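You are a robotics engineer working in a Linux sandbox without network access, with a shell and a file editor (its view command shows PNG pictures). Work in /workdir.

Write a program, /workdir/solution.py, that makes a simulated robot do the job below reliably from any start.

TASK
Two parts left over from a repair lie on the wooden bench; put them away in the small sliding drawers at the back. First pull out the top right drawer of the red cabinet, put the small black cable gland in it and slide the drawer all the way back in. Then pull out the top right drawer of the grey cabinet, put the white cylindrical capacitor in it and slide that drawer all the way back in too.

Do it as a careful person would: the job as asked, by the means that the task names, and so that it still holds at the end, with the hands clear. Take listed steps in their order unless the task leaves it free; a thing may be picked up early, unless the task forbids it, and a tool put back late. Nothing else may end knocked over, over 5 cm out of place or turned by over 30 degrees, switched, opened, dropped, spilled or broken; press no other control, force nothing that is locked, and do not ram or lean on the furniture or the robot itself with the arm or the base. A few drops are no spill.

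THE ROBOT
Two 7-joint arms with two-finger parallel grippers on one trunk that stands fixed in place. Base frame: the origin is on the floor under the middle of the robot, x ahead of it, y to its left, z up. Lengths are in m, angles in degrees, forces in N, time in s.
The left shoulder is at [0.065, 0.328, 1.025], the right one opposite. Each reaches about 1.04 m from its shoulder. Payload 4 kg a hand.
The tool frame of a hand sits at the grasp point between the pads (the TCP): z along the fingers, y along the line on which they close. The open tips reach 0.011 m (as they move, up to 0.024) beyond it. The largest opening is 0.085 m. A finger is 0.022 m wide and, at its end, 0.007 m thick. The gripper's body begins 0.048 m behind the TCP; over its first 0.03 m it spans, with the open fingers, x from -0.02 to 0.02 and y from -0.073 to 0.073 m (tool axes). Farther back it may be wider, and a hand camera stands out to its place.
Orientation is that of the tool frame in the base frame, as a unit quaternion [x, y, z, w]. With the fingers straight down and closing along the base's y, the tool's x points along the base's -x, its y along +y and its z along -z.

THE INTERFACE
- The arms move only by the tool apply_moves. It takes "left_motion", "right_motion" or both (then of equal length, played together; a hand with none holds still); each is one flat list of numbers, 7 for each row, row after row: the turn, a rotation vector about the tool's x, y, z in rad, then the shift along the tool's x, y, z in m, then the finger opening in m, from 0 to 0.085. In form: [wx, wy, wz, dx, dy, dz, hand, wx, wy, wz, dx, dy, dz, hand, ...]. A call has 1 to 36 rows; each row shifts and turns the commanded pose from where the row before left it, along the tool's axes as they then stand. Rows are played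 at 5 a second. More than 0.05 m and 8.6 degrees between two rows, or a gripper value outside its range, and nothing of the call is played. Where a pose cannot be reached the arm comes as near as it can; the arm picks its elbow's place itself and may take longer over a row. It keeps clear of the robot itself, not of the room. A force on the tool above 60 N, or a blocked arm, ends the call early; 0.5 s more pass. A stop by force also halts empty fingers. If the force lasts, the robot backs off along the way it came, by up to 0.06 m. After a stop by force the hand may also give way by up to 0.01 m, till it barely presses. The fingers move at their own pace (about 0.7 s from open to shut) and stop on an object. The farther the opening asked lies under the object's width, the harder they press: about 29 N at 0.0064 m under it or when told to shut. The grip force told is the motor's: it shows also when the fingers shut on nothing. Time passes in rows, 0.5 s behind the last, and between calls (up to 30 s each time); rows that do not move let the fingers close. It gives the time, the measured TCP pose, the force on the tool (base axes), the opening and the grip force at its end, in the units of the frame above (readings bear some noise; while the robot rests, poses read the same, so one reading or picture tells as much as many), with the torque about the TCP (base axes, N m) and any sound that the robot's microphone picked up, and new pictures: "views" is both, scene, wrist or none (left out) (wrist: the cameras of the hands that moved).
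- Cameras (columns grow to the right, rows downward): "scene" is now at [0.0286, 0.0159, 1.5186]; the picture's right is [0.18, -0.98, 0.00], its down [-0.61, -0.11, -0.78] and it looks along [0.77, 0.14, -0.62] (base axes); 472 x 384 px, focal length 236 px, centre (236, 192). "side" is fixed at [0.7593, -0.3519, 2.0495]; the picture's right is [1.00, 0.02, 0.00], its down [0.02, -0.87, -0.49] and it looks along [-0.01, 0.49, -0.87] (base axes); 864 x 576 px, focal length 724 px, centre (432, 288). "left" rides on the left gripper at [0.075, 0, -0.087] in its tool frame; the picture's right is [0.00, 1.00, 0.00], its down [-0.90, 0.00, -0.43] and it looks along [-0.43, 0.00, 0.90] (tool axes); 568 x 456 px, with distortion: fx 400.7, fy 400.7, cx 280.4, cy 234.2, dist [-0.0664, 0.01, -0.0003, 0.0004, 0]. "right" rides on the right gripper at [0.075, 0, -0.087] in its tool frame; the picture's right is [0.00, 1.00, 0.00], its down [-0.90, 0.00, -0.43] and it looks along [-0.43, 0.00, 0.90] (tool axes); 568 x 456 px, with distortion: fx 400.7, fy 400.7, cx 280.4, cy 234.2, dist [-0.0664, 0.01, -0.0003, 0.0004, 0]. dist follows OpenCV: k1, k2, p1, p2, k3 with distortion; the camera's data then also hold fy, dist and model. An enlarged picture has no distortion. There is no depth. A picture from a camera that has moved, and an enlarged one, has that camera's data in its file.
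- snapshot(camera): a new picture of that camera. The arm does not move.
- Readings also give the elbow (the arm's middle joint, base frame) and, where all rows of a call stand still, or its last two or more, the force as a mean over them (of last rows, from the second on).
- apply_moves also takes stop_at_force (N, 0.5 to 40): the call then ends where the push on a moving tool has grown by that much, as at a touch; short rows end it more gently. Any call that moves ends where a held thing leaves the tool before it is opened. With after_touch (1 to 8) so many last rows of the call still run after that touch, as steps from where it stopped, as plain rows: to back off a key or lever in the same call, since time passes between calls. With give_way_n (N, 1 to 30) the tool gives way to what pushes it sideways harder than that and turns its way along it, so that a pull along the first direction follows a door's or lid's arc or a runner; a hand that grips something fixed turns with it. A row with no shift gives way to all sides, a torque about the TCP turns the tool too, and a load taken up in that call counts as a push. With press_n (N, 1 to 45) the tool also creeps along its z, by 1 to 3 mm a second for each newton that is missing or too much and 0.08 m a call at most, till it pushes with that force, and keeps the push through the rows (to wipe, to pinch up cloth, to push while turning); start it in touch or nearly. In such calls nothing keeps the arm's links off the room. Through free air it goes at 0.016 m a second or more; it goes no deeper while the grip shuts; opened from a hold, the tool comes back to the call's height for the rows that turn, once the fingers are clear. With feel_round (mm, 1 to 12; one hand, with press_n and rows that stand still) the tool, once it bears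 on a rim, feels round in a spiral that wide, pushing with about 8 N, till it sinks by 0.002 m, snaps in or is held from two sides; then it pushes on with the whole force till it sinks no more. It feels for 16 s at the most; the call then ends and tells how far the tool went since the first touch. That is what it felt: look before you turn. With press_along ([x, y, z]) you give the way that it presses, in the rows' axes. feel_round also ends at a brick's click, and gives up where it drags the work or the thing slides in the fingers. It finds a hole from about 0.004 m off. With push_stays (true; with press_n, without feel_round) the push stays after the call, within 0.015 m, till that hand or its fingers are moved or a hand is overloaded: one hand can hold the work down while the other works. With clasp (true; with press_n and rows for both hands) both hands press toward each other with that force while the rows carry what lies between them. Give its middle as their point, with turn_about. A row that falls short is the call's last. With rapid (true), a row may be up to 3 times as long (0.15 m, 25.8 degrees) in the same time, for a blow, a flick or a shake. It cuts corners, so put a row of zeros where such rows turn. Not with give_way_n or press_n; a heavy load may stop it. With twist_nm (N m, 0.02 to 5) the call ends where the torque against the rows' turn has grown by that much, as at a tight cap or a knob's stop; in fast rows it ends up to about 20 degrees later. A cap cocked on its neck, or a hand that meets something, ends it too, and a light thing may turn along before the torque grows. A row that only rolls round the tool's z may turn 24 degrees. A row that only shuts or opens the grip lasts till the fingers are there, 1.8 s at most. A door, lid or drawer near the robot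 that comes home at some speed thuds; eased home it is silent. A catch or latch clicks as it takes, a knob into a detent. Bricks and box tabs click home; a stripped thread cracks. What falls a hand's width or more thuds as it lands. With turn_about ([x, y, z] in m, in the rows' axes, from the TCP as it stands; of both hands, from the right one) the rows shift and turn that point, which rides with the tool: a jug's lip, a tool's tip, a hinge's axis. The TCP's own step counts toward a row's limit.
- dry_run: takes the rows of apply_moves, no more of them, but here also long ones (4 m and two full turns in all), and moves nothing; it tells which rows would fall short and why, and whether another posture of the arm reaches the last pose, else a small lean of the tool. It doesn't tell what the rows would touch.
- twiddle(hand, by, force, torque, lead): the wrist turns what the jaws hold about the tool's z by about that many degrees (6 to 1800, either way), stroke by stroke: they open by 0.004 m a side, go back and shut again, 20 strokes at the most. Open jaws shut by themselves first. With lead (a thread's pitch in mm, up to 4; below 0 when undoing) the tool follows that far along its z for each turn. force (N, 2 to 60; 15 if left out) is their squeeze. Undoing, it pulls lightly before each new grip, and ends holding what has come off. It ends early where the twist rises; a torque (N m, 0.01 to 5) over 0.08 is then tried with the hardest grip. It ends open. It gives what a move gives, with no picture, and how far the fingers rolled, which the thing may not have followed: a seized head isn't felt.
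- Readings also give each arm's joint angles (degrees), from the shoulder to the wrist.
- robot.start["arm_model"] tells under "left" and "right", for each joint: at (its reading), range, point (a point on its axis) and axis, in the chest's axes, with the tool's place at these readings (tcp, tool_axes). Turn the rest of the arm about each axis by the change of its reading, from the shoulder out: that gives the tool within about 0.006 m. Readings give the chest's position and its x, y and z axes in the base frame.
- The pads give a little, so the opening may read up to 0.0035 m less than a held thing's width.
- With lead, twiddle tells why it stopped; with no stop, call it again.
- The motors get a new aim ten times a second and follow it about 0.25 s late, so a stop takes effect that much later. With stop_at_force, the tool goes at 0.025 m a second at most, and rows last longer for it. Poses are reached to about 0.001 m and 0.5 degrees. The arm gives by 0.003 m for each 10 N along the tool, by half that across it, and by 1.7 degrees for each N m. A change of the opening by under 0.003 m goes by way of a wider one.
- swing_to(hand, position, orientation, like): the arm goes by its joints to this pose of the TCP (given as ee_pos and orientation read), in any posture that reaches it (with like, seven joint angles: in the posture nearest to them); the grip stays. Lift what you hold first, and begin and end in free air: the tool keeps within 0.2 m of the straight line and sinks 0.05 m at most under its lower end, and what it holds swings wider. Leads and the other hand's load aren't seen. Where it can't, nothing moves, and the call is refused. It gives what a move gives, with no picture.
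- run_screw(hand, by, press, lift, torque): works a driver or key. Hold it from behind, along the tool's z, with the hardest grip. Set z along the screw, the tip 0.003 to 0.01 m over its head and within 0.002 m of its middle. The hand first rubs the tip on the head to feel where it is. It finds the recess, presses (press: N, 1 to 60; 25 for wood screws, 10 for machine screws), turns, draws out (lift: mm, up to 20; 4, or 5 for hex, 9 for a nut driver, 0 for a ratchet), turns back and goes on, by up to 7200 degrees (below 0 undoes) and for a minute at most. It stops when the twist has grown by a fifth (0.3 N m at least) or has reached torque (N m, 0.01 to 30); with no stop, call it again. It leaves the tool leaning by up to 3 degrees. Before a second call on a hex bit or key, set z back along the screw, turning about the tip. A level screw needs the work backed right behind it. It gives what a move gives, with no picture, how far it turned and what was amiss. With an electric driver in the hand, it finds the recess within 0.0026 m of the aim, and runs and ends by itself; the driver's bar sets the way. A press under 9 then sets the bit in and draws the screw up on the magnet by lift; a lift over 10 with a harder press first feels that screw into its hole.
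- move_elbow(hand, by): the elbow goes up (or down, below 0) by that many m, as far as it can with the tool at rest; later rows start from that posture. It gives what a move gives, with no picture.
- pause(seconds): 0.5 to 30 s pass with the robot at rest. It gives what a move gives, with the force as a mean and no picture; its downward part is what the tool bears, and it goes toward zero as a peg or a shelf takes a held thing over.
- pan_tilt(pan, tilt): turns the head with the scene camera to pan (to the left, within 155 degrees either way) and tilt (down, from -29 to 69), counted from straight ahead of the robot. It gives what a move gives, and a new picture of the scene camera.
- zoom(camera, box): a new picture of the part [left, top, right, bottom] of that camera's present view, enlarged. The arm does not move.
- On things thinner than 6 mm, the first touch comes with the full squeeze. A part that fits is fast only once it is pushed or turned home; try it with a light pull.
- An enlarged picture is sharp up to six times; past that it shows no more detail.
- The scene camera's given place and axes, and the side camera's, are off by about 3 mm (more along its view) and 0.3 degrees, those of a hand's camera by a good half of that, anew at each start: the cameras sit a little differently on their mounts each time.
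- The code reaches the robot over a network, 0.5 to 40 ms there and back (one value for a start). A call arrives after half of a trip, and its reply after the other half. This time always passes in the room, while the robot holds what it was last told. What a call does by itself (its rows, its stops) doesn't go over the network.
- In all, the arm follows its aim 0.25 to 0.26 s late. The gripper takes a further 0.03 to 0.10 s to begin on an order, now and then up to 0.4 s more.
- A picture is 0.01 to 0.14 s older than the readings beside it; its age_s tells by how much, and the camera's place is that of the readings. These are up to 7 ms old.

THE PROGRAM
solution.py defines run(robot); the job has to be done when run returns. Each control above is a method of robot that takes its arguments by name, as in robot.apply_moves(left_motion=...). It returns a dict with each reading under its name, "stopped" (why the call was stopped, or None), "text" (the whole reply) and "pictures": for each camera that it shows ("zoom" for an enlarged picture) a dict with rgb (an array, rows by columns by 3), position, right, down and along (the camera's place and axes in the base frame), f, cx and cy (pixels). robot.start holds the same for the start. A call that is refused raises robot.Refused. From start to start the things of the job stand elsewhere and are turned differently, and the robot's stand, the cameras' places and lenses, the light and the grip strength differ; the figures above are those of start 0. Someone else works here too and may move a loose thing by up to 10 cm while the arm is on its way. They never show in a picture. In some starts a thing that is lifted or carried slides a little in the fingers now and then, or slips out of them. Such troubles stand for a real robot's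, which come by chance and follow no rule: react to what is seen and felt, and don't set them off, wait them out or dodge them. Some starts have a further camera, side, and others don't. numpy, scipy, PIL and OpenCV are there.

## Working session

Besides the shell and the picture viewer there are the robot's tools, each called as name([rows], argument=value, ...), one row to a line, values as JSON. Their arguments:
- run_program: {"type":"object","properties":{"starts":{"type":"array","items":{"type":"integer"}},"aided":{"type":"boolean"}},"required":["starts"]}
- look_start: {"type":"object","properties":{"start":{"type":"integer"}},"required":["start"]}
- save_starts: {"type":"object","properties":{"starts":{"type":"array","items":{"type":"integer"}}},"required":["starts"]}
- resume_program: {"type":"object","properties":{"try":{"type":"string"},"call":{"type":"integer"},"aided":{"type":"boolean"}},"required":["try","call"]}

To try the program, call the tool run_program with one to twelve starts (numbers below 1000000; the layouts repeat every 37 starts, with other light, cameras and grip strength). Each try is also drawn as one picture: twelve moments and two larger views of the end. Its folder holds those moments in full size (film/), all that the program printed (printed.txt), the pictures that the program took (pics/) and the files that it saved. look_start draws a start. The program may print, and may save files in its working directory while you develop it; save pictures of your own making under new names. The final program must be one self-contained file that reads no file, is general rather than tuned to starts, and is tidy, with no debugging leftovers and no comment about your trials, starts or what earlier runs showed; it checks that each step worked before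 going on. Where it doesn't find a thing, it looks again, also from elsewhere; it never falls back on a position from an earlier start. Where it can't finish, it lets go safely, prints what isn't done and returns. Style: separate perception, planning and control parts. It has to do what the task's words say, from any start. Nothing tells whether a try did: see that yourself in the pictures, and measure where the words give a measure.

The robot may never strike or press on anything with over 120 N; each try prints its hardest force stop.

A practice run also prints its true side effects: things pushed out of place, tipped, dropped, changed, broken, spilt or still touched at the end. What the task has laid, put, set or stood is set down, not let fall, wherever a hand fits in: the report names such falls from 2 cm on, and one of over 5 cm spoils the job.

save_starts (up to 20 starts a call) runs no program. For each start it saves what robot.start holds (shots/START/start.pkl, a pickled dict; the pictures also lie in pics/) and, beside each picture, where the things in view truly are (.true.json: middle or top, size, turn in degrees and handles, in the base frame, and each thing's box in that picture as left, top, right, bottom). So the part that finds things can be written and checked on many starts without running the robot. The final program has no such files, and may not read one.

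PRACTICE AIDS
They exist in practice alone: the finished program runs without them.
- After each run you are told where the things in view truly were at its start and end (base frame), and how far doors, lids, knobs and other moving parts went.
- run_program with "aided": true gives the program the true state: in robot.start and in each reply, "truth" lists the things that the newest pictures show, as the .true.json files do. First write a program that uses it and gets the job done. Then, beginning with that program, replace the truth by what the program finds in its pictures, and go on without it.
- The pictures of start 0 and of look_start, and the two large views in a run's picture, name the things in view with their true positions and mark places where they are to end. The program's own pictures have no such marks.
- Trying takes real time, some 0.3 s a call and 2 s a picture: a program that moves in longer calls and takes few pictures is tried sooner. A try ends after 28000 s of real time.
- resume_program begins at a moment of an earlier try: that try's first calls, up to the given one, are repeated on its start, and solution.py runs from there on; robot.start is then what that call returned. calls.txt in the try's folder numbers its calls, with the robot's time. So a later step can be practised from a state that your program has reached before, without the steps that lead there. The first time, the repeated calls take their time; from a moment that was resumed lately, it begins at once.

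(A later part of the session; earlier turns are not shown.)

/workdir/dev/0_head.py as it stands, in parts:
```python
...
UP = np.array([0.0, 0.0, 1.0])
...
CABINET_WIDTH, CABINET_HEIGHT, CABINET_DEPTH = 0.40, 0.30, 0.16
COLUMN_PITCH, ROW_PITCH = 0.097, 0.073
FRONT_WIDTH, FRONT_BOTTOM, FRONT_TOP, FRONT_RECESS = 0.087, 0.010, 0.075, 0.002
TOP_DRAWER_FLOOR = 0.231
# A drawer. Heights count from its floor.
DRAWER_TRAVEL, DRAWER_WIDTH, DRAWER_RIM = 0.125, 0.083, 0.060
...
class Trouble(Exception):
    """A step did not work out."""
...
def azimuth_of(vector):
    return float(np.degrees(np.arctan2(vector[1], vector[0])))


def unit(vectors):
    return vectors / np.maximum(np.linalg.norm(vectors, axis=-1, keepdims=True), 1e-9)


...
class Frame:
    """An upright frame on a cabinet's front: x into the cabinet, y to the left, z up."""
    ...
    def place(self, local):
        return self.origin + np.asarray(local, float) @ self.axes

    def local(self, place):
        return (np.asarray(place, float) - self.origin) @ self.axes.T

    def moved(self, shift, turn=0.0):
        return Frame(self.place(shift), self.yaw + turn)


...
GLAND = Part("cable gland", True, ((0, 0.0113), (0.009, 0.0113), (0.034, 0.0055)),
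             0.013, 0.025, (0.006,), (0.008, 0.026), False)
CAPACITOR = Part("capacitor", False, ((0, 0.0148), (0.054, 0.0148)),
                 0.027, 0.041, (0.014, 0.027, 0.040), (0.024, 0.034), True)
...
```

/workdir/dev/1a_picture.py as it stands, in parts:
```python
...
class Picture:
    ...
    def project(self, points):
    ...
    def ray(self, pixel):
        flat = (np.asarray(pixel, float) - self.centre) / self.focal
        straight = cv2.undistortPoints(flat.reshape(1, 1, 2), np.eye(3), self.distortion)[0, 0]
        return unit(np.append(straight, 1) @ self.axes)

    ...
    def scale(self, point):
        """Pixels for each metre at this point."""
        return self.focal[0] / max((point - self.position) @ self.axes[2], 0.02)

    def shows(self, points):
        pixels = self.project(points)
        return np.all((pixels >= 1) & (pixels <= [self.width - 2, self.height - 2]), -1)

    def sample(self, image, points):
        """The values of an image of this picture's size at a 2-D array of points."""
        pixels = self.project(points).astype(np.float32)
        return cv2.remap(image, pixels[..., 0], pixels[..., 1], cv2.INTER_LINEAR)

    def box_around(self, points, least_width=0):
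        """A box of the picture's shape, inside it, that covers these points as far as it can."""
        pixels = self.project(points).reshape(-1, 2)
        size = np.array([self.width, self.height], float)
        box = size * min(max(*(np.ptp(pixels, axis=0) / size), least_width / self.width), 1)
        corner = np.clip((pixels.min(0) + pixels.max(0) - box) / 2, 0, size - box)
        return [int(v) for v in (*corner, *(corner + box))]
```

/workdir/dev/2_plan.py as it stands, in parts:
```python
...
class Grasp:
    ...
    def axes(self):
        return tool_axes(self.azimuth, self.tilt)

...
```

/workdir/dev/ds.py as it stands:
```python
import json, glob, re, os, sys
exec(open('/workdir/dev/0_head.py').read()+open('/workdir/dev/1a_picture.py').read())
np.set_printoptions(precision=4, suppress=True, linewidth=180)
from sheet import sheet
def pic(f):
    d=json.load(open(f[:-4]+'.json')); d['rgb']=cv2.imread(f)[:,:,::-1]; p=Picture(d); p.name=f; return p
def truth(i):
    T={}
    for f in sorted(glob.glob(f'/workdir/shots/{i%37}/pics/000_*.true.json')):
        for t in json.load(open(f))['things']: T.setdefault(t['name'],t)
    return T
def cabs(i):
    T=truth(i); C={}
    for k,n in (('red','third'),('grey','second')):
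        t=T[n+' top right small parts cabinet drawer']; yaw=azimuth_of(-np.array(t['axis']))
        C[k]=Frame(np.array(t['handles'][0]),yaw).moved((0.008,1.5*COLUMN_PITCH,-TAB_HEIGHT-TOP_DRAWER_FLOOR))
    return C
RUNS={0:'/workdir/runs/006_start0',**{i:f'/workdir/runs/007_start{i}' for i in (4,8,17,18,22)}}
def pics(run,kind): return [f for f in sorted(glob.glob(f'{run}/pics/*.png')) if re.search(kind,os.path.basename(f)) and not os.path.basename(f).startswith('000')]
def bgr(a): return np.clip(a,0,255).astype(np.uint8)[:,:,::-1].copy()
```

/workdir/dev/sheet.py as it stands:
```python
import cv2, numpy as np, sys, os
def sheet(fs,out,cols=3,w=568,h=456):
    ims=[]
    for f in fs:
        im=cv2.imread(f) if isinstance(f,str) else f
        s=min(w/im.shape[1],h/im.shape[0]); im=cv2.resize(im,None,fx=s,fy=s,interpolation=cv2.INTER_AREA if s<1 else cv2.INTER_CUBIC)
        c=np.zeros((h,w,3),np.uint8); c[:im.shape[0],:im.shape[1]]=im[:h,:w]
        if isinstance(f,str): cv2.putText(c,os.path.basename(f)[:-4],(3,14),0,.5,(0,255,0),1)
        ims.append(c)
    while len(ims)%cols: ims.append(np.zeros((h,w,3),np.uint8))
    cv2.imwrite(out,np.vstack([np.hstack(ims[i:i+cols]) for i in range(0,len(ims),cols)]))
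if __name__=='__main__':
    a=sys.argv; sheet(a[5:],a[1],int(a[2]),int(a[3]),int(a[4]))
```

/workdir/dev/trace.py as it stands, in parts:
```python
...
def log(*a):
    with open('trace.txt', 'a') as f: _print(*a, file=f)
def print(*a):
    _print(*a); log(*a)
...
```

View /tmp/a.png

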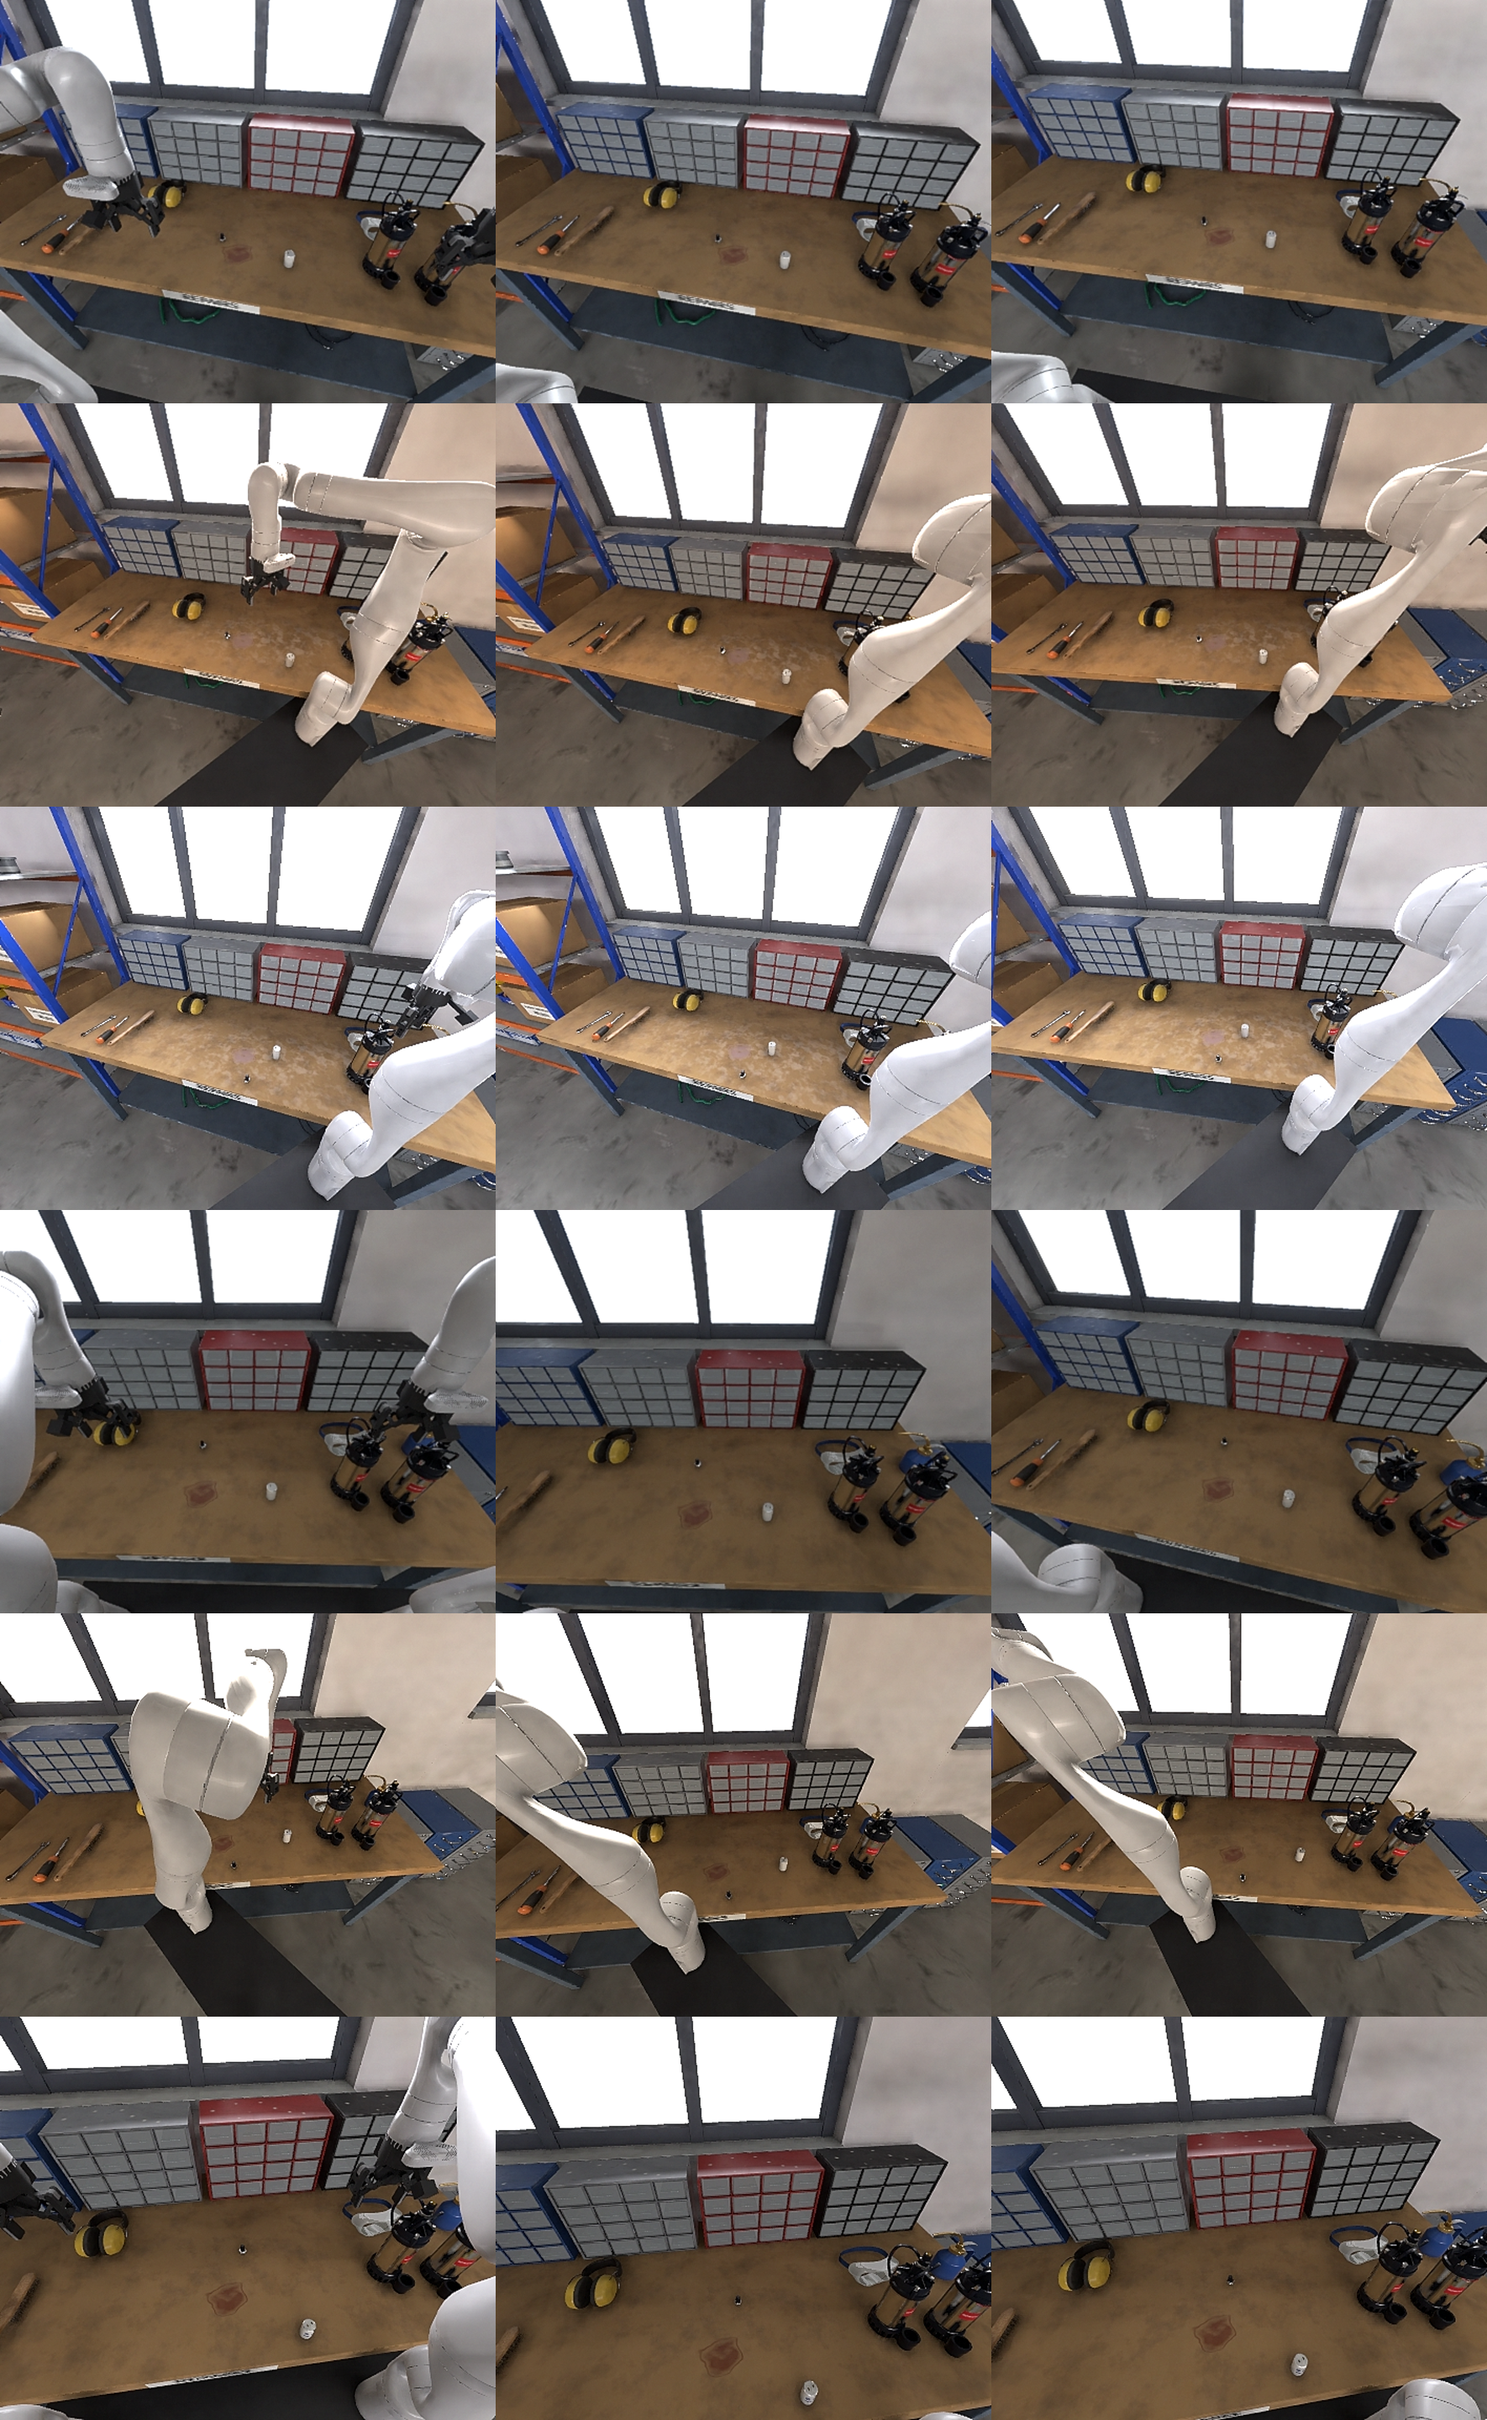

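```bash
cd /workdir/dev; cat > 1b_cabinets.py <<'EOF'
def grid_points(*axes):
    return np.stack(np.meshgrid(*axes, indexing="ij"), -1)


def best_fit(score, steps):
    """The offsets from zero with the highest score, and that score; steps sets their scale."""
    simplex = np.vstack([np.zeros(len(steps)), np.eye(len(steps))])
    found = minimize(lambda x: -score(x * steps), simplex[0], method="Nelder-Mead",
                     options={"initial_simplex": simplex, "xatol": 0.02, "fatol": 1e-3})
    return found.x * steps, -found.fun


def red_patches(picture):
    """The corners of the boxes round the largest red patches, in pixels."""
    red, green, blue = np.moveaxis(picture.rgb + 5, -1, 0)
    mask = (red > 1.5 * green) & (red > 1.4 * blue) & (green - blue < 0.2 * (red - blue))
    mask = cv2.morphologyEx(mask.astype(np.uint8), cv2.MORPH_CLOSE, np.ones((9, 9)))
    boxes = sorted(cv2.connectedComponentsWithStats(mask)[2][1:], key=lambda box: -box[4])
    return [np.array([box[:2], box[:2] + box[2:4]], float) for box in boxes[:3] if box[4] > 200]


class CabinetView:
    """Fits the pattern of a cabinet's drawer fronts, which are lighter than their frame, to a picture."""

    CELL = 0.004

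    def __init__(self, picture):
        self.picture = picture
        light = np.log(picture.rgb[..., 1] + 10)
        self.detail = np.clip(cv2.GaussianBlur(light, (0, 0), 1.0) - cv2.GaussianBlur(light, (0, 0), 6), -0.2, 0.2)
        self.light = cv2.GaussianBlur(light, (0, 0), 0.8)
        _, y, z = np.moveaxis(self.front(0, 0), -1, 0)
        fronts = ((np.abs(y % COLUMN_PITCH - COLUMN_PITCH / 2) < FRONT_WIDTH / 2) & (np.abs(y) < 2 * COLUMN_PITCH)
                  & ((z - FRONT_BOTTOM) % ROW_PITCH < FRONT_TOP - FRONT_BOTTOM) & (z > FRONT_BOTTOM))
        self.pattern = cv2.GaussianBlur(fronts.astype(np.float32), (0, 0), 0.7)

    def front(self, wider, taller):
        """A grid of points on a cabinet's front, and so many cells beyond it."""
        y = self.CELL * np.arange(-wider, round(CABINET_WIDTH / self.CELL) + wider + 1) - CABINET_WIDTH / 2
        z = self.CELL * np.arange(-taller, round(CABINET_HEIGHT / self.CELL) + taller + 1)
        return grid_points([FRONT_RECESS], y, z)[0]

    def slide(self, cabinet, across, up):
        """The best match within these distances in the plane of a cabinet's front, and its place."""
        margins = np.round(np.array([across, up]) / self.CELL).astype(int)
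        points = cabinet.place(self.front(*margins))
        flat = self.picture.sample(self.detail, points) * self.picture.shows(points)
        match = cv2.matchTemplate(flat, self.pattern, cv2.TM_CCOEFF_NORMED)
        shift = (np.unravel_index(match.argmax(), match.shape) - margins) * self.CELL
        return float(match.max()), cabinet.moved((0, *shift))

    def search(self, ray):
        """The best match for a cabinet somewhere along a ray from the camera, and its place."""
        middles = self.picture.position + np.outer(np.geomspace(0.6, 1.6, 26), ray)
        guesses = [Frame(middle - CABINET_HEIGHT / 2 * UP, azimuth_of(ray) + turn)
                   for middle in middles for turn in range(-42, 43, 6)]
        return max((self.slide(guess, 0.11, 0.14) for guess in guesses), key=lambda found: found[0])

    def refine(self, cabinet):
        """The cabinet's frame with the drawers' edges laid on those in the picture."""
        along = np.linspace(0.15, 0.85, 6)
        sides = [(s * FRONT_WIDTH / 2, FRONT_BOTTOM + t * (FRONT_TOP - FRONT_BOTTOM), s, 0)
                 for s in (-1, 1) for t in along]
        bottoms = [((t - 0.5) * FRONT_WIDTH, FRONT_BOTTOM, 0, -1) for t in along]
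        edges = np.array([(FRONT_RECESS, y + column * COLUMN_PITCH, z + row * ROW_PITCH, 0, out_y, out_z)
                          for y, z, out_y, out_z in sides + bottoms
                          for column in (-1.5, -0.5, 0.5, 1.5) for row in range(4)])
        edges = edges[self.picture.shows(cabinet.place(edges[:, :3]), 12)]
        if len(edges) < 80:
            raise Trouble("too little of the cabinet is in view")
        sight = unit(cabinet.place(edges[:, :3].mean(0)) - self.picture.position)
        ways = np.array([cabinet.axes[1], UP, sight])

        def shifted(change):
            return Frame(cabinet.origin + change[:3] @ ways, cabinet.yaw + change[3])

        def contrast(change):
            inside, outside = self.picture.sample(self.light, shifted(change).place(pairs))
            return np.tanh((inside - outside) / 0.4).mean()

        for width in (0.004, 0.0025, 0.0015):
            pairs = np.array([edges[:, :3] + s * width * edges[:, 3:] for s in (-1, 1)])
            cabinet = shifted(best_fit(contrast, np.array([1, 1, 4, 500]) * width / 2)[0])
        return cabinet

    def frame_shade(self, cabinet):
        """The colour of the cabinet's frame as a share of that of its drawers' fronts."""
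        y, middle = COLUMN_PITCH * np.arange(-1.9, 1.95, 0.1), (FRONT_BOTTOM + FRONT_TOP) / 2
        bars, fronts = (self.picture.sample(self.picture.rgb, cabinet.place(grid_points([0], y, z)[0]))
                        for z in (middle + ROW_PITCH * np.arange(0.5, 3), middle + ROW_PITCH * np.arange(4)))
        return np.median(bars, (0, 1)) / (np.median(fronts, (0, 1)) + 1)


EOF
python3 - <<'EOF'
import re
s=open('1a_picture.py').read()
s=s.replace('''    def shows(self, points):
        pixels = self.project(points)
        return np.all((pixels >= 1) & (pixels <= [self.width - 2, self.height - 2]), -1)
''','''    def shows(self, points, border=1):
        pixels = self.project(points)
        return np.all((pixels >= border) & (pixels < np.subtract([self.width, self.height], border + 1)), -1)
''')
s=s.replace('''    def box_around(self, points, least_width=0):
        """A box of the picture's shape, inside it, that covers these points as far as it can."""
        pixels = self.project(points).reshape(-1, 2)
''','''    def box_around(self, pixels, least_width=0):
        """A box of the picture's shape, inside it, that covers these pixels as far as it can."""
        pixels = np.reshape(pixels, (-1, 2))
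''')
open('1a_picture.py','w').write(s)
s=open('ds.py').read()
s=s.replace("+open('/workdir/dev/1a_picture.py').read())","+''.join(open(f).read() for f in sorted(glob.glob('/workdir/dev/1[a-d]_*.py'))))")
open('ds.py','w').write(s)
EOF
cat > t3.py <<'EOF'
from ds import *
import time
def err(f,t): return '%s yaw %.2f'%((t.local(f.origin)*1000).round(1), f.yaw-t.yaw)
for i,r in RUNS.items():
    C=cabs(i); z=pics(r,'zoom'); wide=pic(pics(r,'scene')[0])
    P=red_patches(wide); ray=wide.ray(P[0].mean(0))
    t=time.time(); v=CabinetView(pic(z[0])); m,f=v.search(ray); t1=time.time()-t
    g=v.refine(f)
    print(i,len(P),'red %.2f'%m,err(f,C['red']),'->',err(g,C['red']),'%.2f'%v.slide(g,0,0)[0],v.frame_shade(g).round(2),'%.1fs %.1fs'%(t1,time.time()-t))
    v=CabinetView(pic(z[1])); m,f=v.slide(g.moved((0,.46,0)),.12,.02); h=v.refine(f)
    print('   grey %.2f'%m,err(f,C['grey']),'->',err(h,C['grey']),v.frame_shade(h).round(2))
    v=CabinetView(wide)
    for k in (1,-1,2,-2):
        m,f=v.slide(g.moved((0,k*.45,0)),.12,.02); print('     wide',k,'%.2f'%m,g.local(f.origin).round(3),v.frame_shade(f).round(2))
    W=pics(r,'left|right')
    for k,fr,n in (('red',g,0),('red',g,5),('grey',h,6),('grey',h,11)):
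        if n<len(W):
            p=pic(W[n]); v=CabinetView(p); m,f=v.slide(fr,.028,.028); f2=v.refine(f)
            d=(0,-1.5*COLUMN_PITCH,TOP_DRAWER_FLOOR)
            print('   wrist',k,'%.2f'%m,err(f.moved(d),C[k].moved(d)),'->',err(f2.moved(d),C[k].moved(d)))
EOF
python3 t3.py
```

```text
0 3 red 0.62 [ 16.2  -2.3 -12.8] yaw -3.13 -> [ 0.9 -0.7 -5.1] yaw -0.45 0.71 [1.11 0.51 0.5 ] 4.1s 4.2s
   grey 0.48 [ 4.2 -6.7 -5.1] yaw -0.45 -> [-10.2 -12.6   3.1] yaw -0.08 [0.9  0.86 0.85]
     wide 1 0.59 [-0.     0.426 -0.004] [0.77 0.76 0.76]
     wide -1 0.83 [ 0.   -0.43  0.  ] [0.36 0.36 0.37]
     wide 2 0.79 [-0.    0.86  0.  ] [0.4  0.44 0.55]
     wide -2 0.24 [-0.    -0.82   0.008] [0. 0. 0.]
   wrist red 0.57 [-0.3 -0.7 -1.1] yaw -0.45 -> [ 1.5 -0.6 -2.6] yaw -0.03
   wrist red 0.57 [-0.3 -0.7 -1.1] yaw -0.45 -> [ 1.2 -1.  -2. ] yaw -0.10
   wrist grey 0.40 [-10.4  -8.6  11.1] yaw -0.08 -> [-6.  -9.5  2.8] yaw -0.30
   wrist grey 0.37 [-10.4  -8.6  11.1] yaw -0.08 -> [-5.6 -9.3  3.4] yaw -0.27
4 1 red 0.68 [11.6 -0.2  0.4] yaw 1.92 -> [8.3 0.7 2.3] yaw 0.05 0.70 [1.   0.46 0.44] 3.8s 3.9s
   grey 0.50 [ 7.2 -6.   2.3] yaw 0.05 -> [9.4 0.7 0.4] yaw 0.20 [0.94 0.89 0.88]
     wide 1 0.69 [-0.     0.426  0.   ] [0.63 0.61 0.59]
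     wide -1 0.80 [ 0.   -0.43  0.  ] [0.39 0.36 0.34]
     wide 2 0.78 [-0.     0.856  0.   ] [0.44 0.44 0.5 ]
     wide -2 0.19 [-0.    -0.824  0.02 ] [1.01 1.   1.01]
   wrist red 0.42 [  8.5   0.7 -13.7] yaw 0.05 -> [-0.7 -2.2 -1.1] yaw 0.14
8 1 red 0.70 [ 5.9  3.6 -3.8] yaw -0.69 -> [14.8  5.9 -9.2] yaw -0.15 0.75 [0.89 0.38 0.37] 4.0s 4.2s
   grey 0.55 [15.9  8.  -9.2] yaw -0.15 -> [ 2.   5.1 -0.8] yaw -0.14 [0.85 0.83 0.86]
     wide 1 0.68 [-0.     0.434  0.   ] [0.62 0.62 0.62]
     wide -1 0.82 [-0.   -0.43  0.  ] [0.26 0.26 0.27]
     wide 2 0.77 [-0.     0.872  0.   ] [0.41 0.45 0.53]
     wide -2 0.24 [ 0.    -0.824  0.016] [1.13 1.15 1.15]
   wrist red 0.26 [ 14.4   1.9 -29.2] yaw -0.15 -> [ 1.  -1.8 -6.5] yaw 0.14
   wrist red 0.26 [ 14.4   1.9 -29.2] yaw -0.15 -> [ 1.1 -1.7 -6.3] yaw 0.18
   wrist grey 0.39 [ 1.6 -2.9 -8.8] yaw -0.14 -> [ 1.  -0.2 -6.4] yaw 0.04
   wrist grey 0.39 [ 1.6 -2.9 -8.8] yaw -0.14 -> [ 1.  -0.2 -5.9] yaw 0.03
17 2 red 0.62 [ 20.9  -2.  -15.8] yaw -1.59 -> [ 3.1 -2.  -1.9] yaw -0.25 0.70 [0.94 0.4  0.38] 4.5s 4.7s
   grey 0.58 [ 4.9 -8.  -1.9] yaw -0.25 -> [ 5.4 -3.1 -1.5] yaw -0.20 [0.82 0.78 0.78]
     wide 1 0.64 [0.    0.426 0.   ] [0.68 0.68 0.67]
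     wide -1 0.85 [-0.   -0.43  0.  ] [0.37 0.37 0.37]
     wide 2 0.79 [0.    0.856 0.   ] [0.41 0.45 0.54]
     wide -2 0.26 [-0.    -0.824  0.02 ] [1. 1. 1.]
   wrist red 0.53 [ 2.4 -2.  -5.9] yaw -0.25 -> [ 2.3 -1.3 -6.6] yaw -0.02
   wrist red 0.53 [ 2.4 -2.  -5.9] yaw -0.25 -> [ 2.3 -1.3 -6.6] yaw -0.01
   wrist grey 0.39 [ 4.9  0.9 -5.5] yaw -0.20 -> [ 2.5  1.5 -2.9] yaw -0.12
   wrist grey 0.39 [ 4.9  0.9 -5.5] yaw -0.20 -> [ 2.8  1.6 -2.7] yaw -0.13
18 2 red 0.64 [ 8.9 -2.8 -4.5] yaw -1.30 -> [10.7 -2.1 -3.3] yaw -0.81 0.69 [1.1  0.5  0.49] 4.0s 4.2s
   grey 0.50 [16.  -4.7 -3.3] yaw -0.81 -> [ 9.9 -2.7 -1.1] yaw -0.39 [1.   0.98 0.99]
     wide 1 0.66 [ 0.     0.43  -0.004] [0.74 0.72 0.72]
     wide -1 0.80 [-0.   -0.43  0.  ] [0.33 0.31 0.29]
     wide 2 0.52 [ 0.     0.864 -0.004] [0.38 0.41 0.51]
     wide -2 0.23 [-0.   -0.82  0.02] [0.99 0.99 0.99]
   wrist red 0.41 [  8.7   1.9 -15.3] yaw -0.81 -> [ 1.4 -1.9 -0.9] yaw -0.06
   wrist red 0.40 [  8.7   1.9 -15.3] yaw -0.81 -> [ 1.7 -1.7 -0.8] yaw 0.06
   wrist grey 0.33 [  9.    5.3 -13.1] yaw -0.39 -> [ 1.2 -0.5 -1.4] yaw -0.08
   wrist grey 0.33 [  9.    5.3 -13.1] yaw -0.39 -> [ 0.9 -0.5 -1. ] yaw -0.16
22 2 red 0.70 [ 13.3   1.3 -11.4] yaw -0.36 -> [0.2 4.4 0.5] yaw -0.38 0.72 [1.08 0.49 0.47] 4.7s 4.7s
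   grey 0.54 [ 3.  -2.6  0.5] yaw -0.38 -> [-13.6  -8.7  13.1] yaw 0.16 [0.68 0.67 0.68]
     wide 1 0.62 [0.    0.426 0.   ] [0.65 0.63 0.65]
     wide -1 0.83 [ 0.   -0.43  0.  ] [0.33 0.32 0.31]
     wide 2 0.56 [-0.     0.86  -0.004] [0. 0. 0.]
     wide -2 0.23 [ 0.   -0.82  0.02] [1.01 1.02 1.02]
   wrist red 0.57 [-0.8  0.4 -3.5] yaw -0.38 -> [ 0.6 -0.8 -3.5] yaw -0.05
```

```bash
cd /workdir/dev; cat > t4.py <<'EOF'
from ds import *
ims=[]
for i in (0,8,17,18):
    r=RUNS[i]; C=cabs(i); W=pics(r,'left|right')
    for k,n in (('red',0),('grey',6)):
        p=pic(W[n]); Y,Z=np.meshgrid(np.arange(.06,-.24,-.000625),np.arange(.33,.08,-.000625))
        im=p.sample(p.rgb,C[k].place(np.stack([0*Y+FRONT_RECESS,Y,Z],-1))); im=bgr(im*150/np.median(im))
        for c in (-1.5,-.5):
            for row in (2,3):
                for y in (-1,1):
                    for zz in (FRONT_BOTTOM,FRONT_TOP):
                        cv2.circle(im,(int(round(1600*(.06-c*COLUMN_PITCH-y*FRONT_WIDTH/2))),int(round(1600*(.33-row*ROW_PITCH-zz)))),1,(0,255,0),-1)
        ims.append(im)
sheet(ims,'/tmp/a.png',4,480,400)
EOF
python3 t4.py
```

```text
(no output)
```

View /tmp/a.png

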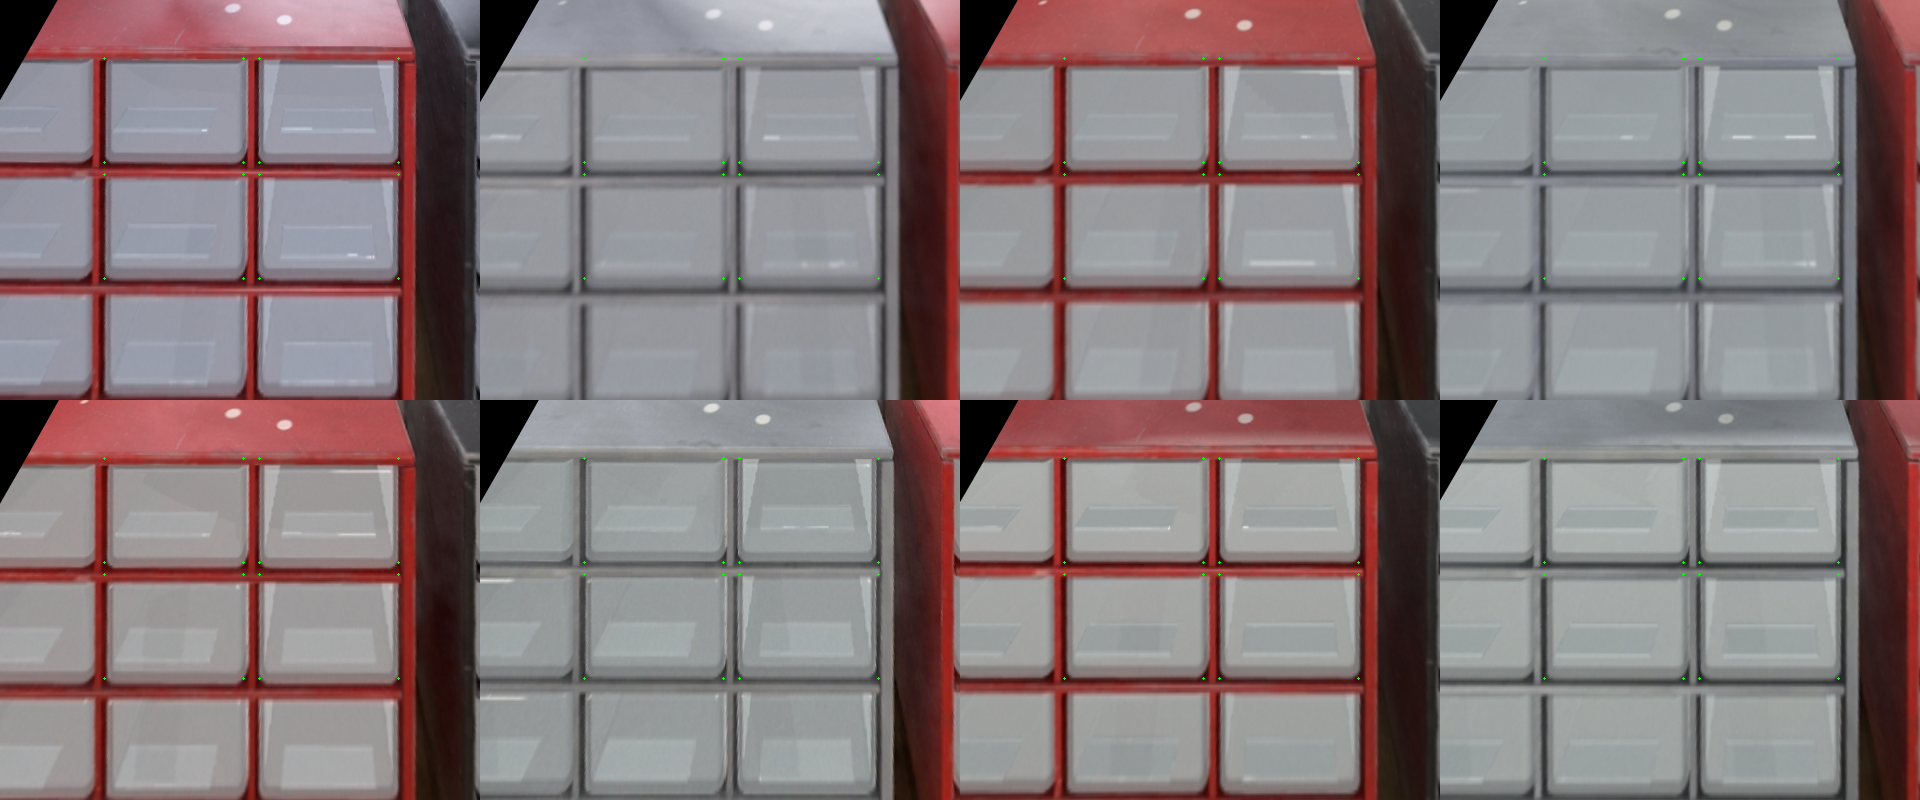

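```bash
cd /workdir/dev; python3 - <<'EOF'
s=open('1b_cabinets.py').read()
a=s.index('def best_fit'); b=s.index('def red_patches')
s=s[:a]+'''def best_fit(score, spans, guesses=0):
    """The change with the highest score, and that score.

    The search sets out from no change and from the best of so many guesses within the spans.
    """
    starts = np.random.default_rng(0).uniform(-1, 1, (guesses, len(spans)))
    starts = [np.zeros(len(spans)), *sorted(starts, key=lambda x: -score(x * spans))[:4]]
    simplex = np.vstack([np.zeros(len(spans)), 0.2 * np.eye(len(spans))])
    fits = [minimize(lambda x: -score(x * spans), start, method="Nelder-Mead",
                     options={"initial_simplex": start + simplex, "xatol": 0.01, "fatol": 1e-3})
            for start in starts]
    best = min(fits, key=lambda fit: fit.fun)
    return best.x * spans, -best.fun


'''+s[b:]
a=s.index('        def contrast(change)'); b=s.index('    def frame_shade')
s=s[:a]+'''        def contrast(change):
            inside, gap = self.picture.sample(self.light, shifted(change).place(pairs))
            return np.tanh((inside - gap) / SAT).mean()

        pairs = np.array([edges[:, :3] + outward * edges[:, 3:] for outward in (INN, OUT)])
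        return shifted(best_fit(contrast, np.array([0.008, 0.010, 0.02, 1.5]), 600)[0])

'''+s[b:]
s=s.replace('''        flat = self.picture.sample(self.detail, points) * self.picture.shows(points)
''','''        flat = self.picture.sample(self.detail, points)
''')
open('1b_cabinets.py','w').write(s)
EOF
cat > t5.py <<'EOF'
import ds
from ds import *
import time
rng=np.random.default_rng(1)
for ds.SAT,ds.INN,ds.OUT in ((.1,-.004,.001),(.2,-.004,.001),(.2,-.003,.0012),(.15,-.003,.0008)):
  print(ds.SAT,ds.INN,ds.OUT)
  for i,r in RUNS.items():
    C=cabs(i); z=pics(r,'zoom'); W=pics(r,'left|right'); out=[]
    for k,f in (('red',z[0]),('grey',z[1]),('red',W[0]),('grey',W[6] if len(W)>6 else None)):
        if f is None: continue
        v=CabinetView(pic(f)); d=(0,-1.5*COLUMN_PITCH,TOP_DRAWER_FLOOR); E=[]
        for n in range(2):
            s=C[k].moved(rng.normal(0,.006,3),rng.normal(0,.4)); m,g=v.slide(s,.028,.028); g=v.refine(g)
            E.append([*(C[k].moved(d).local(g.moved(d).origin)*1000),g.yaw-C[k].yaw])
        out.append('%5.1f %5.1f %5.1f %5.2f (%3.1f)'%(*np.mean(E,0),np.ptp(E,axis=0).max()))
    print('  %2d'%i,' | '.join(out))
EOF
time python3 t5.py
```

```text
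0.1 -0.004 0.001
   0   3.4  -0.6  -7.8 -0.26 (0.6) |   1.8  -1.1  -5.6 -0.17 (0.7) |   0.9  -1.1  -3.3  0.12 (1.9) |  -2.5  -4.9  -1.6  0.05 (13.0)
   4   9.1  -0.7   1.0  0.13 (3.8) |  11.1   0.6  -1.0  0.51 (0.1) |   1.0  -1.9  -5.4  0.40 (0.5)
   8  13.0   5.1 -10.4 -0.18 (12.8) |   0.2   2.6  -1.1  0.03 (0.8) |  -0.8  -2.1  -2.3  0.00 (0.1) |   0.7  -2.5  -6.0  0.19 (0.2)
  17  13.3  -3.4 -10.9 -0.23 (0.3) |   2.4  -5.3  -1.4 -0.38 (0.5) |   3.0  -1.3  -8.9  0.28 (0.3) |   2.7  -1.1  -3.0  0.17 (0.1)
  18   9.4  -1.9  -5.7 -1.47 (0.8) |  11.0  -2.7  -2.5  0.04 (0.7) |   1.5  -2.2  -3.7  0.07 (1.1) |   2.1  -0.4  -4.2 -0.04 (0.1)
  22  -0.8   4.5  -0.7 -0.56 (1.7) |   0.5   2.8  -0.6 -0.33 (1.0) |   1.7  -0.7  -6.6  0.24 (0.3)
0.2 -0.004 0.001
   0   2.1  -0.7  -8.0 -0.80 (0.2) |   0.2  -1.6  -4.4 -0.27 (0.1) |   0.7  -1.3  -1.5  0.08 (0.1) |   0.4  -0.7  -6.5  0.15 (0.3)
   4   8.4   0.6   0.0 -0.16 (1.1) |   9.4   0.1  -0.0  0.32 (0.3) |  -0.2  -2.2  -3.3  0.21 (0.3)
   8  12.0   5.1  -9.8 -0.22 (11.2) |  -1.4   2.3   0.3 -0.02 (1.0) |   0.8  -2.0  -7.5  0.16 (0.4) |   1.7   0.3  -8.4  0.01 (0.1)
  17  11.9  -3.4 -10.2 -0.37 (0.1) |   2.2  -5.3  -0.7 -0.24 (0.1) |   2.4  -1.6  -7.4  0.10 (1.1) |   3.3   1.9  -5.1 -0.16 (0.1)
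  18   9.1  -2.2  -5.5 -1.38 (0.2) |   7.5  -3.5  -1.3 -0.46 (1.2) |   1.7  -2.0  -2.6  0.06 (0.1) |   1.8  -0.5  -3.3 -0.06 (0.0)
  22  -0.8   4.4  -1.3 -0.56 (0.4) |   0.6   2.6  -0.1 -0.18 (0.2) |   0.5  -1.0  -4.4  0.01 (0.2)
0.2 -0.003 0.0012
   0   1.9  -0.3  -7.5 -0.51 (0.4) |   0.2  -1.2  -4.2 -0.30 (0.1) |   0.9  -1.2  -1.8  0.08 (0.2) |   0.5  -0.3  -6.4  0.15 (0.0)
   4   7.7   1.0   1.2 -0.25 (0.8) |   9.8   0.7  -0.1  0.28 (0.1) |  -0.4  -2.3  -2.2  0.20 (0.0)
   8  12.3   5.1  -9.4 -0.27 (11.8) |  -0.8   2.9   0.1 -0.03 (0.3) |   0.5  -2.0  -6.7  0.10 (0.1) |   0.7  -1.8  -6.0  0.18 (0.1)
  17  12.6  -3.3 -10.2 -0.35 (0.2) |   3.7  -4.2  -1.3 -0.20 (0.3) |   2.6  -1.5  -7.8  0.11 (0.1) |   2.4  -0.4  -3.0  0.01 (0.2)
  18   8.9  -1.9  -4.7 -1.11 (0.8) |   8.2  -2.9  -1.4 -0.40 (0.1) |   1.1  -2.4  -0.7  0.01 (0.0) |   1.7  -0.2  -2.8 -0.10 (0.0)
  22  -1.1   4.6  -0.4 -0.53 (0.1) |   0.9   3.1  -0.0 -0.17 (0.1) |   0.2  -1.1  -3.6 -0.05 (0.5)
0.15 -0.003 0.0008
   0   1.9  -0.2  -7.9 -0.97 (0.3) |   0.4  -1.3  -4.7 -0.31 (0.1) |   0.6  -1.6  -0.9  0.14 (0.3) |   0.6  -0.4  -6.9  0.15 (0.1)
   4   9.4   0.9   0.7 -0.43 (0.3) |   9.4   0.5  -0.4  0.26 (0.5) |  -0.5  -2.4  -2.5  0.21 (0.3)
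   8   7.6   4.1  -7.4 -0.22 (1.1) |   5.0   5.6  -3.4  0.17 (0.8) |   0.2  -2.3  -5.9  0.11 (0.2) |   1.7   0.7  -8.7 -0.02 (0.0)
  17   3.7  -1.5  -3.3 -0.06 (1.3) |   5.4  -3.1  -3.0 -0.21 (0.2) |   2.4  -1.8  -7.3  0.19 (0.1) |   3.4   2.2  -5.2 -0.15 (0.1)
  18   9.8  -1.8  -5.1 -0.99 (0.4) |   9.0  -2.9  -2.3 -0.36 (0.2) |   1.3  -2.5  -1.2  0.11 (0.5) |   1.6  -0.3  -2.9 -0.09 (0.1)
  22  -1.4   4.8  -0.8 -0.71 (0.2) |   1.1   3.0  -0.5 -0.15 (0.3) |  -0.5  -1.5  -2.7 -0.10 (0.1)
real	1m4.289s
user	1m4.215s
sys	0m0.176s
```

```bash
cd /workdir/dev; python3 - <<'EOF'
s=open('1b_cabinets.py').read()
s=s.replace('/ SAT)','/ 0.2)').replace('(INN, OUT)','(-0.003, 0.0012)')
s=s.replace("bottoms = [((t - 0.5) * FRONT_WIDTH, FRONT_BOTTOM, 0, -1) for t in along]","bottoms = [((t - 0.5) * FRONT_WIDTH, FRONT_SHADOW, 0, -1) for t in along]")
open('1b_cabinets.py','w').write(s)
s=open('0_head.py').read()
s=s.replace("TOP_DRAWER_FLOOR = 0.231\n","FRONT_SHADOW = 0.006        # where the dark line under a front begins, seen from above\nTOP_DRAWER_FLOOR = 0.231\n")
open('0_head.py','w').write(s)
EOF
cat > t6.py <<'EOF'
from ds import *
ims=[]
for i,r in RUNS.items():
    T=truth(i); z=pics(r,'zoom'); W=pics(r,'left|right')
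    for part,f in ((GLAND,z[2]),(GLAND,z[3]),(GLAND,W[2] if len(W)>2 else None),(CAPACITOR,z[4]),(CAPACITOR,z[5]),(CAPACITOR,W[8] if len(W)>8 else None)):
        if f is None: ims.append(np.zeros((9,9,3),np.uint8)); continue
        p=pic(f); c=np.array(T[part.name]['centre']); u=p.project(c); w=int(p.scale(c)*(0.07 if part is GLAND else .12))
        im=cv2.getRectSubPix(p.rgb,(w,w),tuple(u)); ims.append(bgr(im*1.4))
sheet(ims,'/tmp/a.png',6,280,280)
EOF
python3 t6.py; tail -5 ../runs/007_start22/trace.txt | cut -c1-250; cat ../runs/007_start22/printed.txt | tail -5
```

```text
46 80s _traced<grip r [ 0.4638 -0.0582  0.8939] F [-0.9, -0.2, 0.4] gap 0.0141 q [-133  -35 -130  116  102  -60  -55]   
47 83s _traced<line r [ 0.4637 -0.0591  0.9687] F [0.0, -0.5, -1.2] gap 0.0141 q [-128  -26 -126  111  114  -63  -69]   
48 86s _traced<swing r [ 0.5635 -0.1734  1.3196] F [0.1, 0.5, -0.2] gap 0.0141 q [-118    2 -110   91  121  -55 -101] like d9  
49 88s _traced<swing r [ 0.6115 -0.2398  1.2596] F [0.0, -0.2, -0.1] gap 0.0 q [-127  -14 -103   81  127  -66 -126] like d1  ['heard: thud']
50 89s _traced<swing r [ 0.6122 -0.2422  1.259 ] F [0.6, 1.0, -1.6] gap 0.0 q [-127  -14 -102   81  127  -66 -127] like d24 STOP stopped (right hand): the held thing left the tool; the commanded pose is now the measured one 
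    self.body.swing(side, *stop)
    ~~~~~~~~~~~~~~~^^^^^^^^^^^^^
  File "solution.py", line 711, in swing
    raise Trouble("the %s arm was stopped: %s" % (side, reply["stopped"]))
<run_path>.Trouble: the right arm was stopped: stopped (right hand): the held thing left the tool; the commanded pose is now the measured one
```

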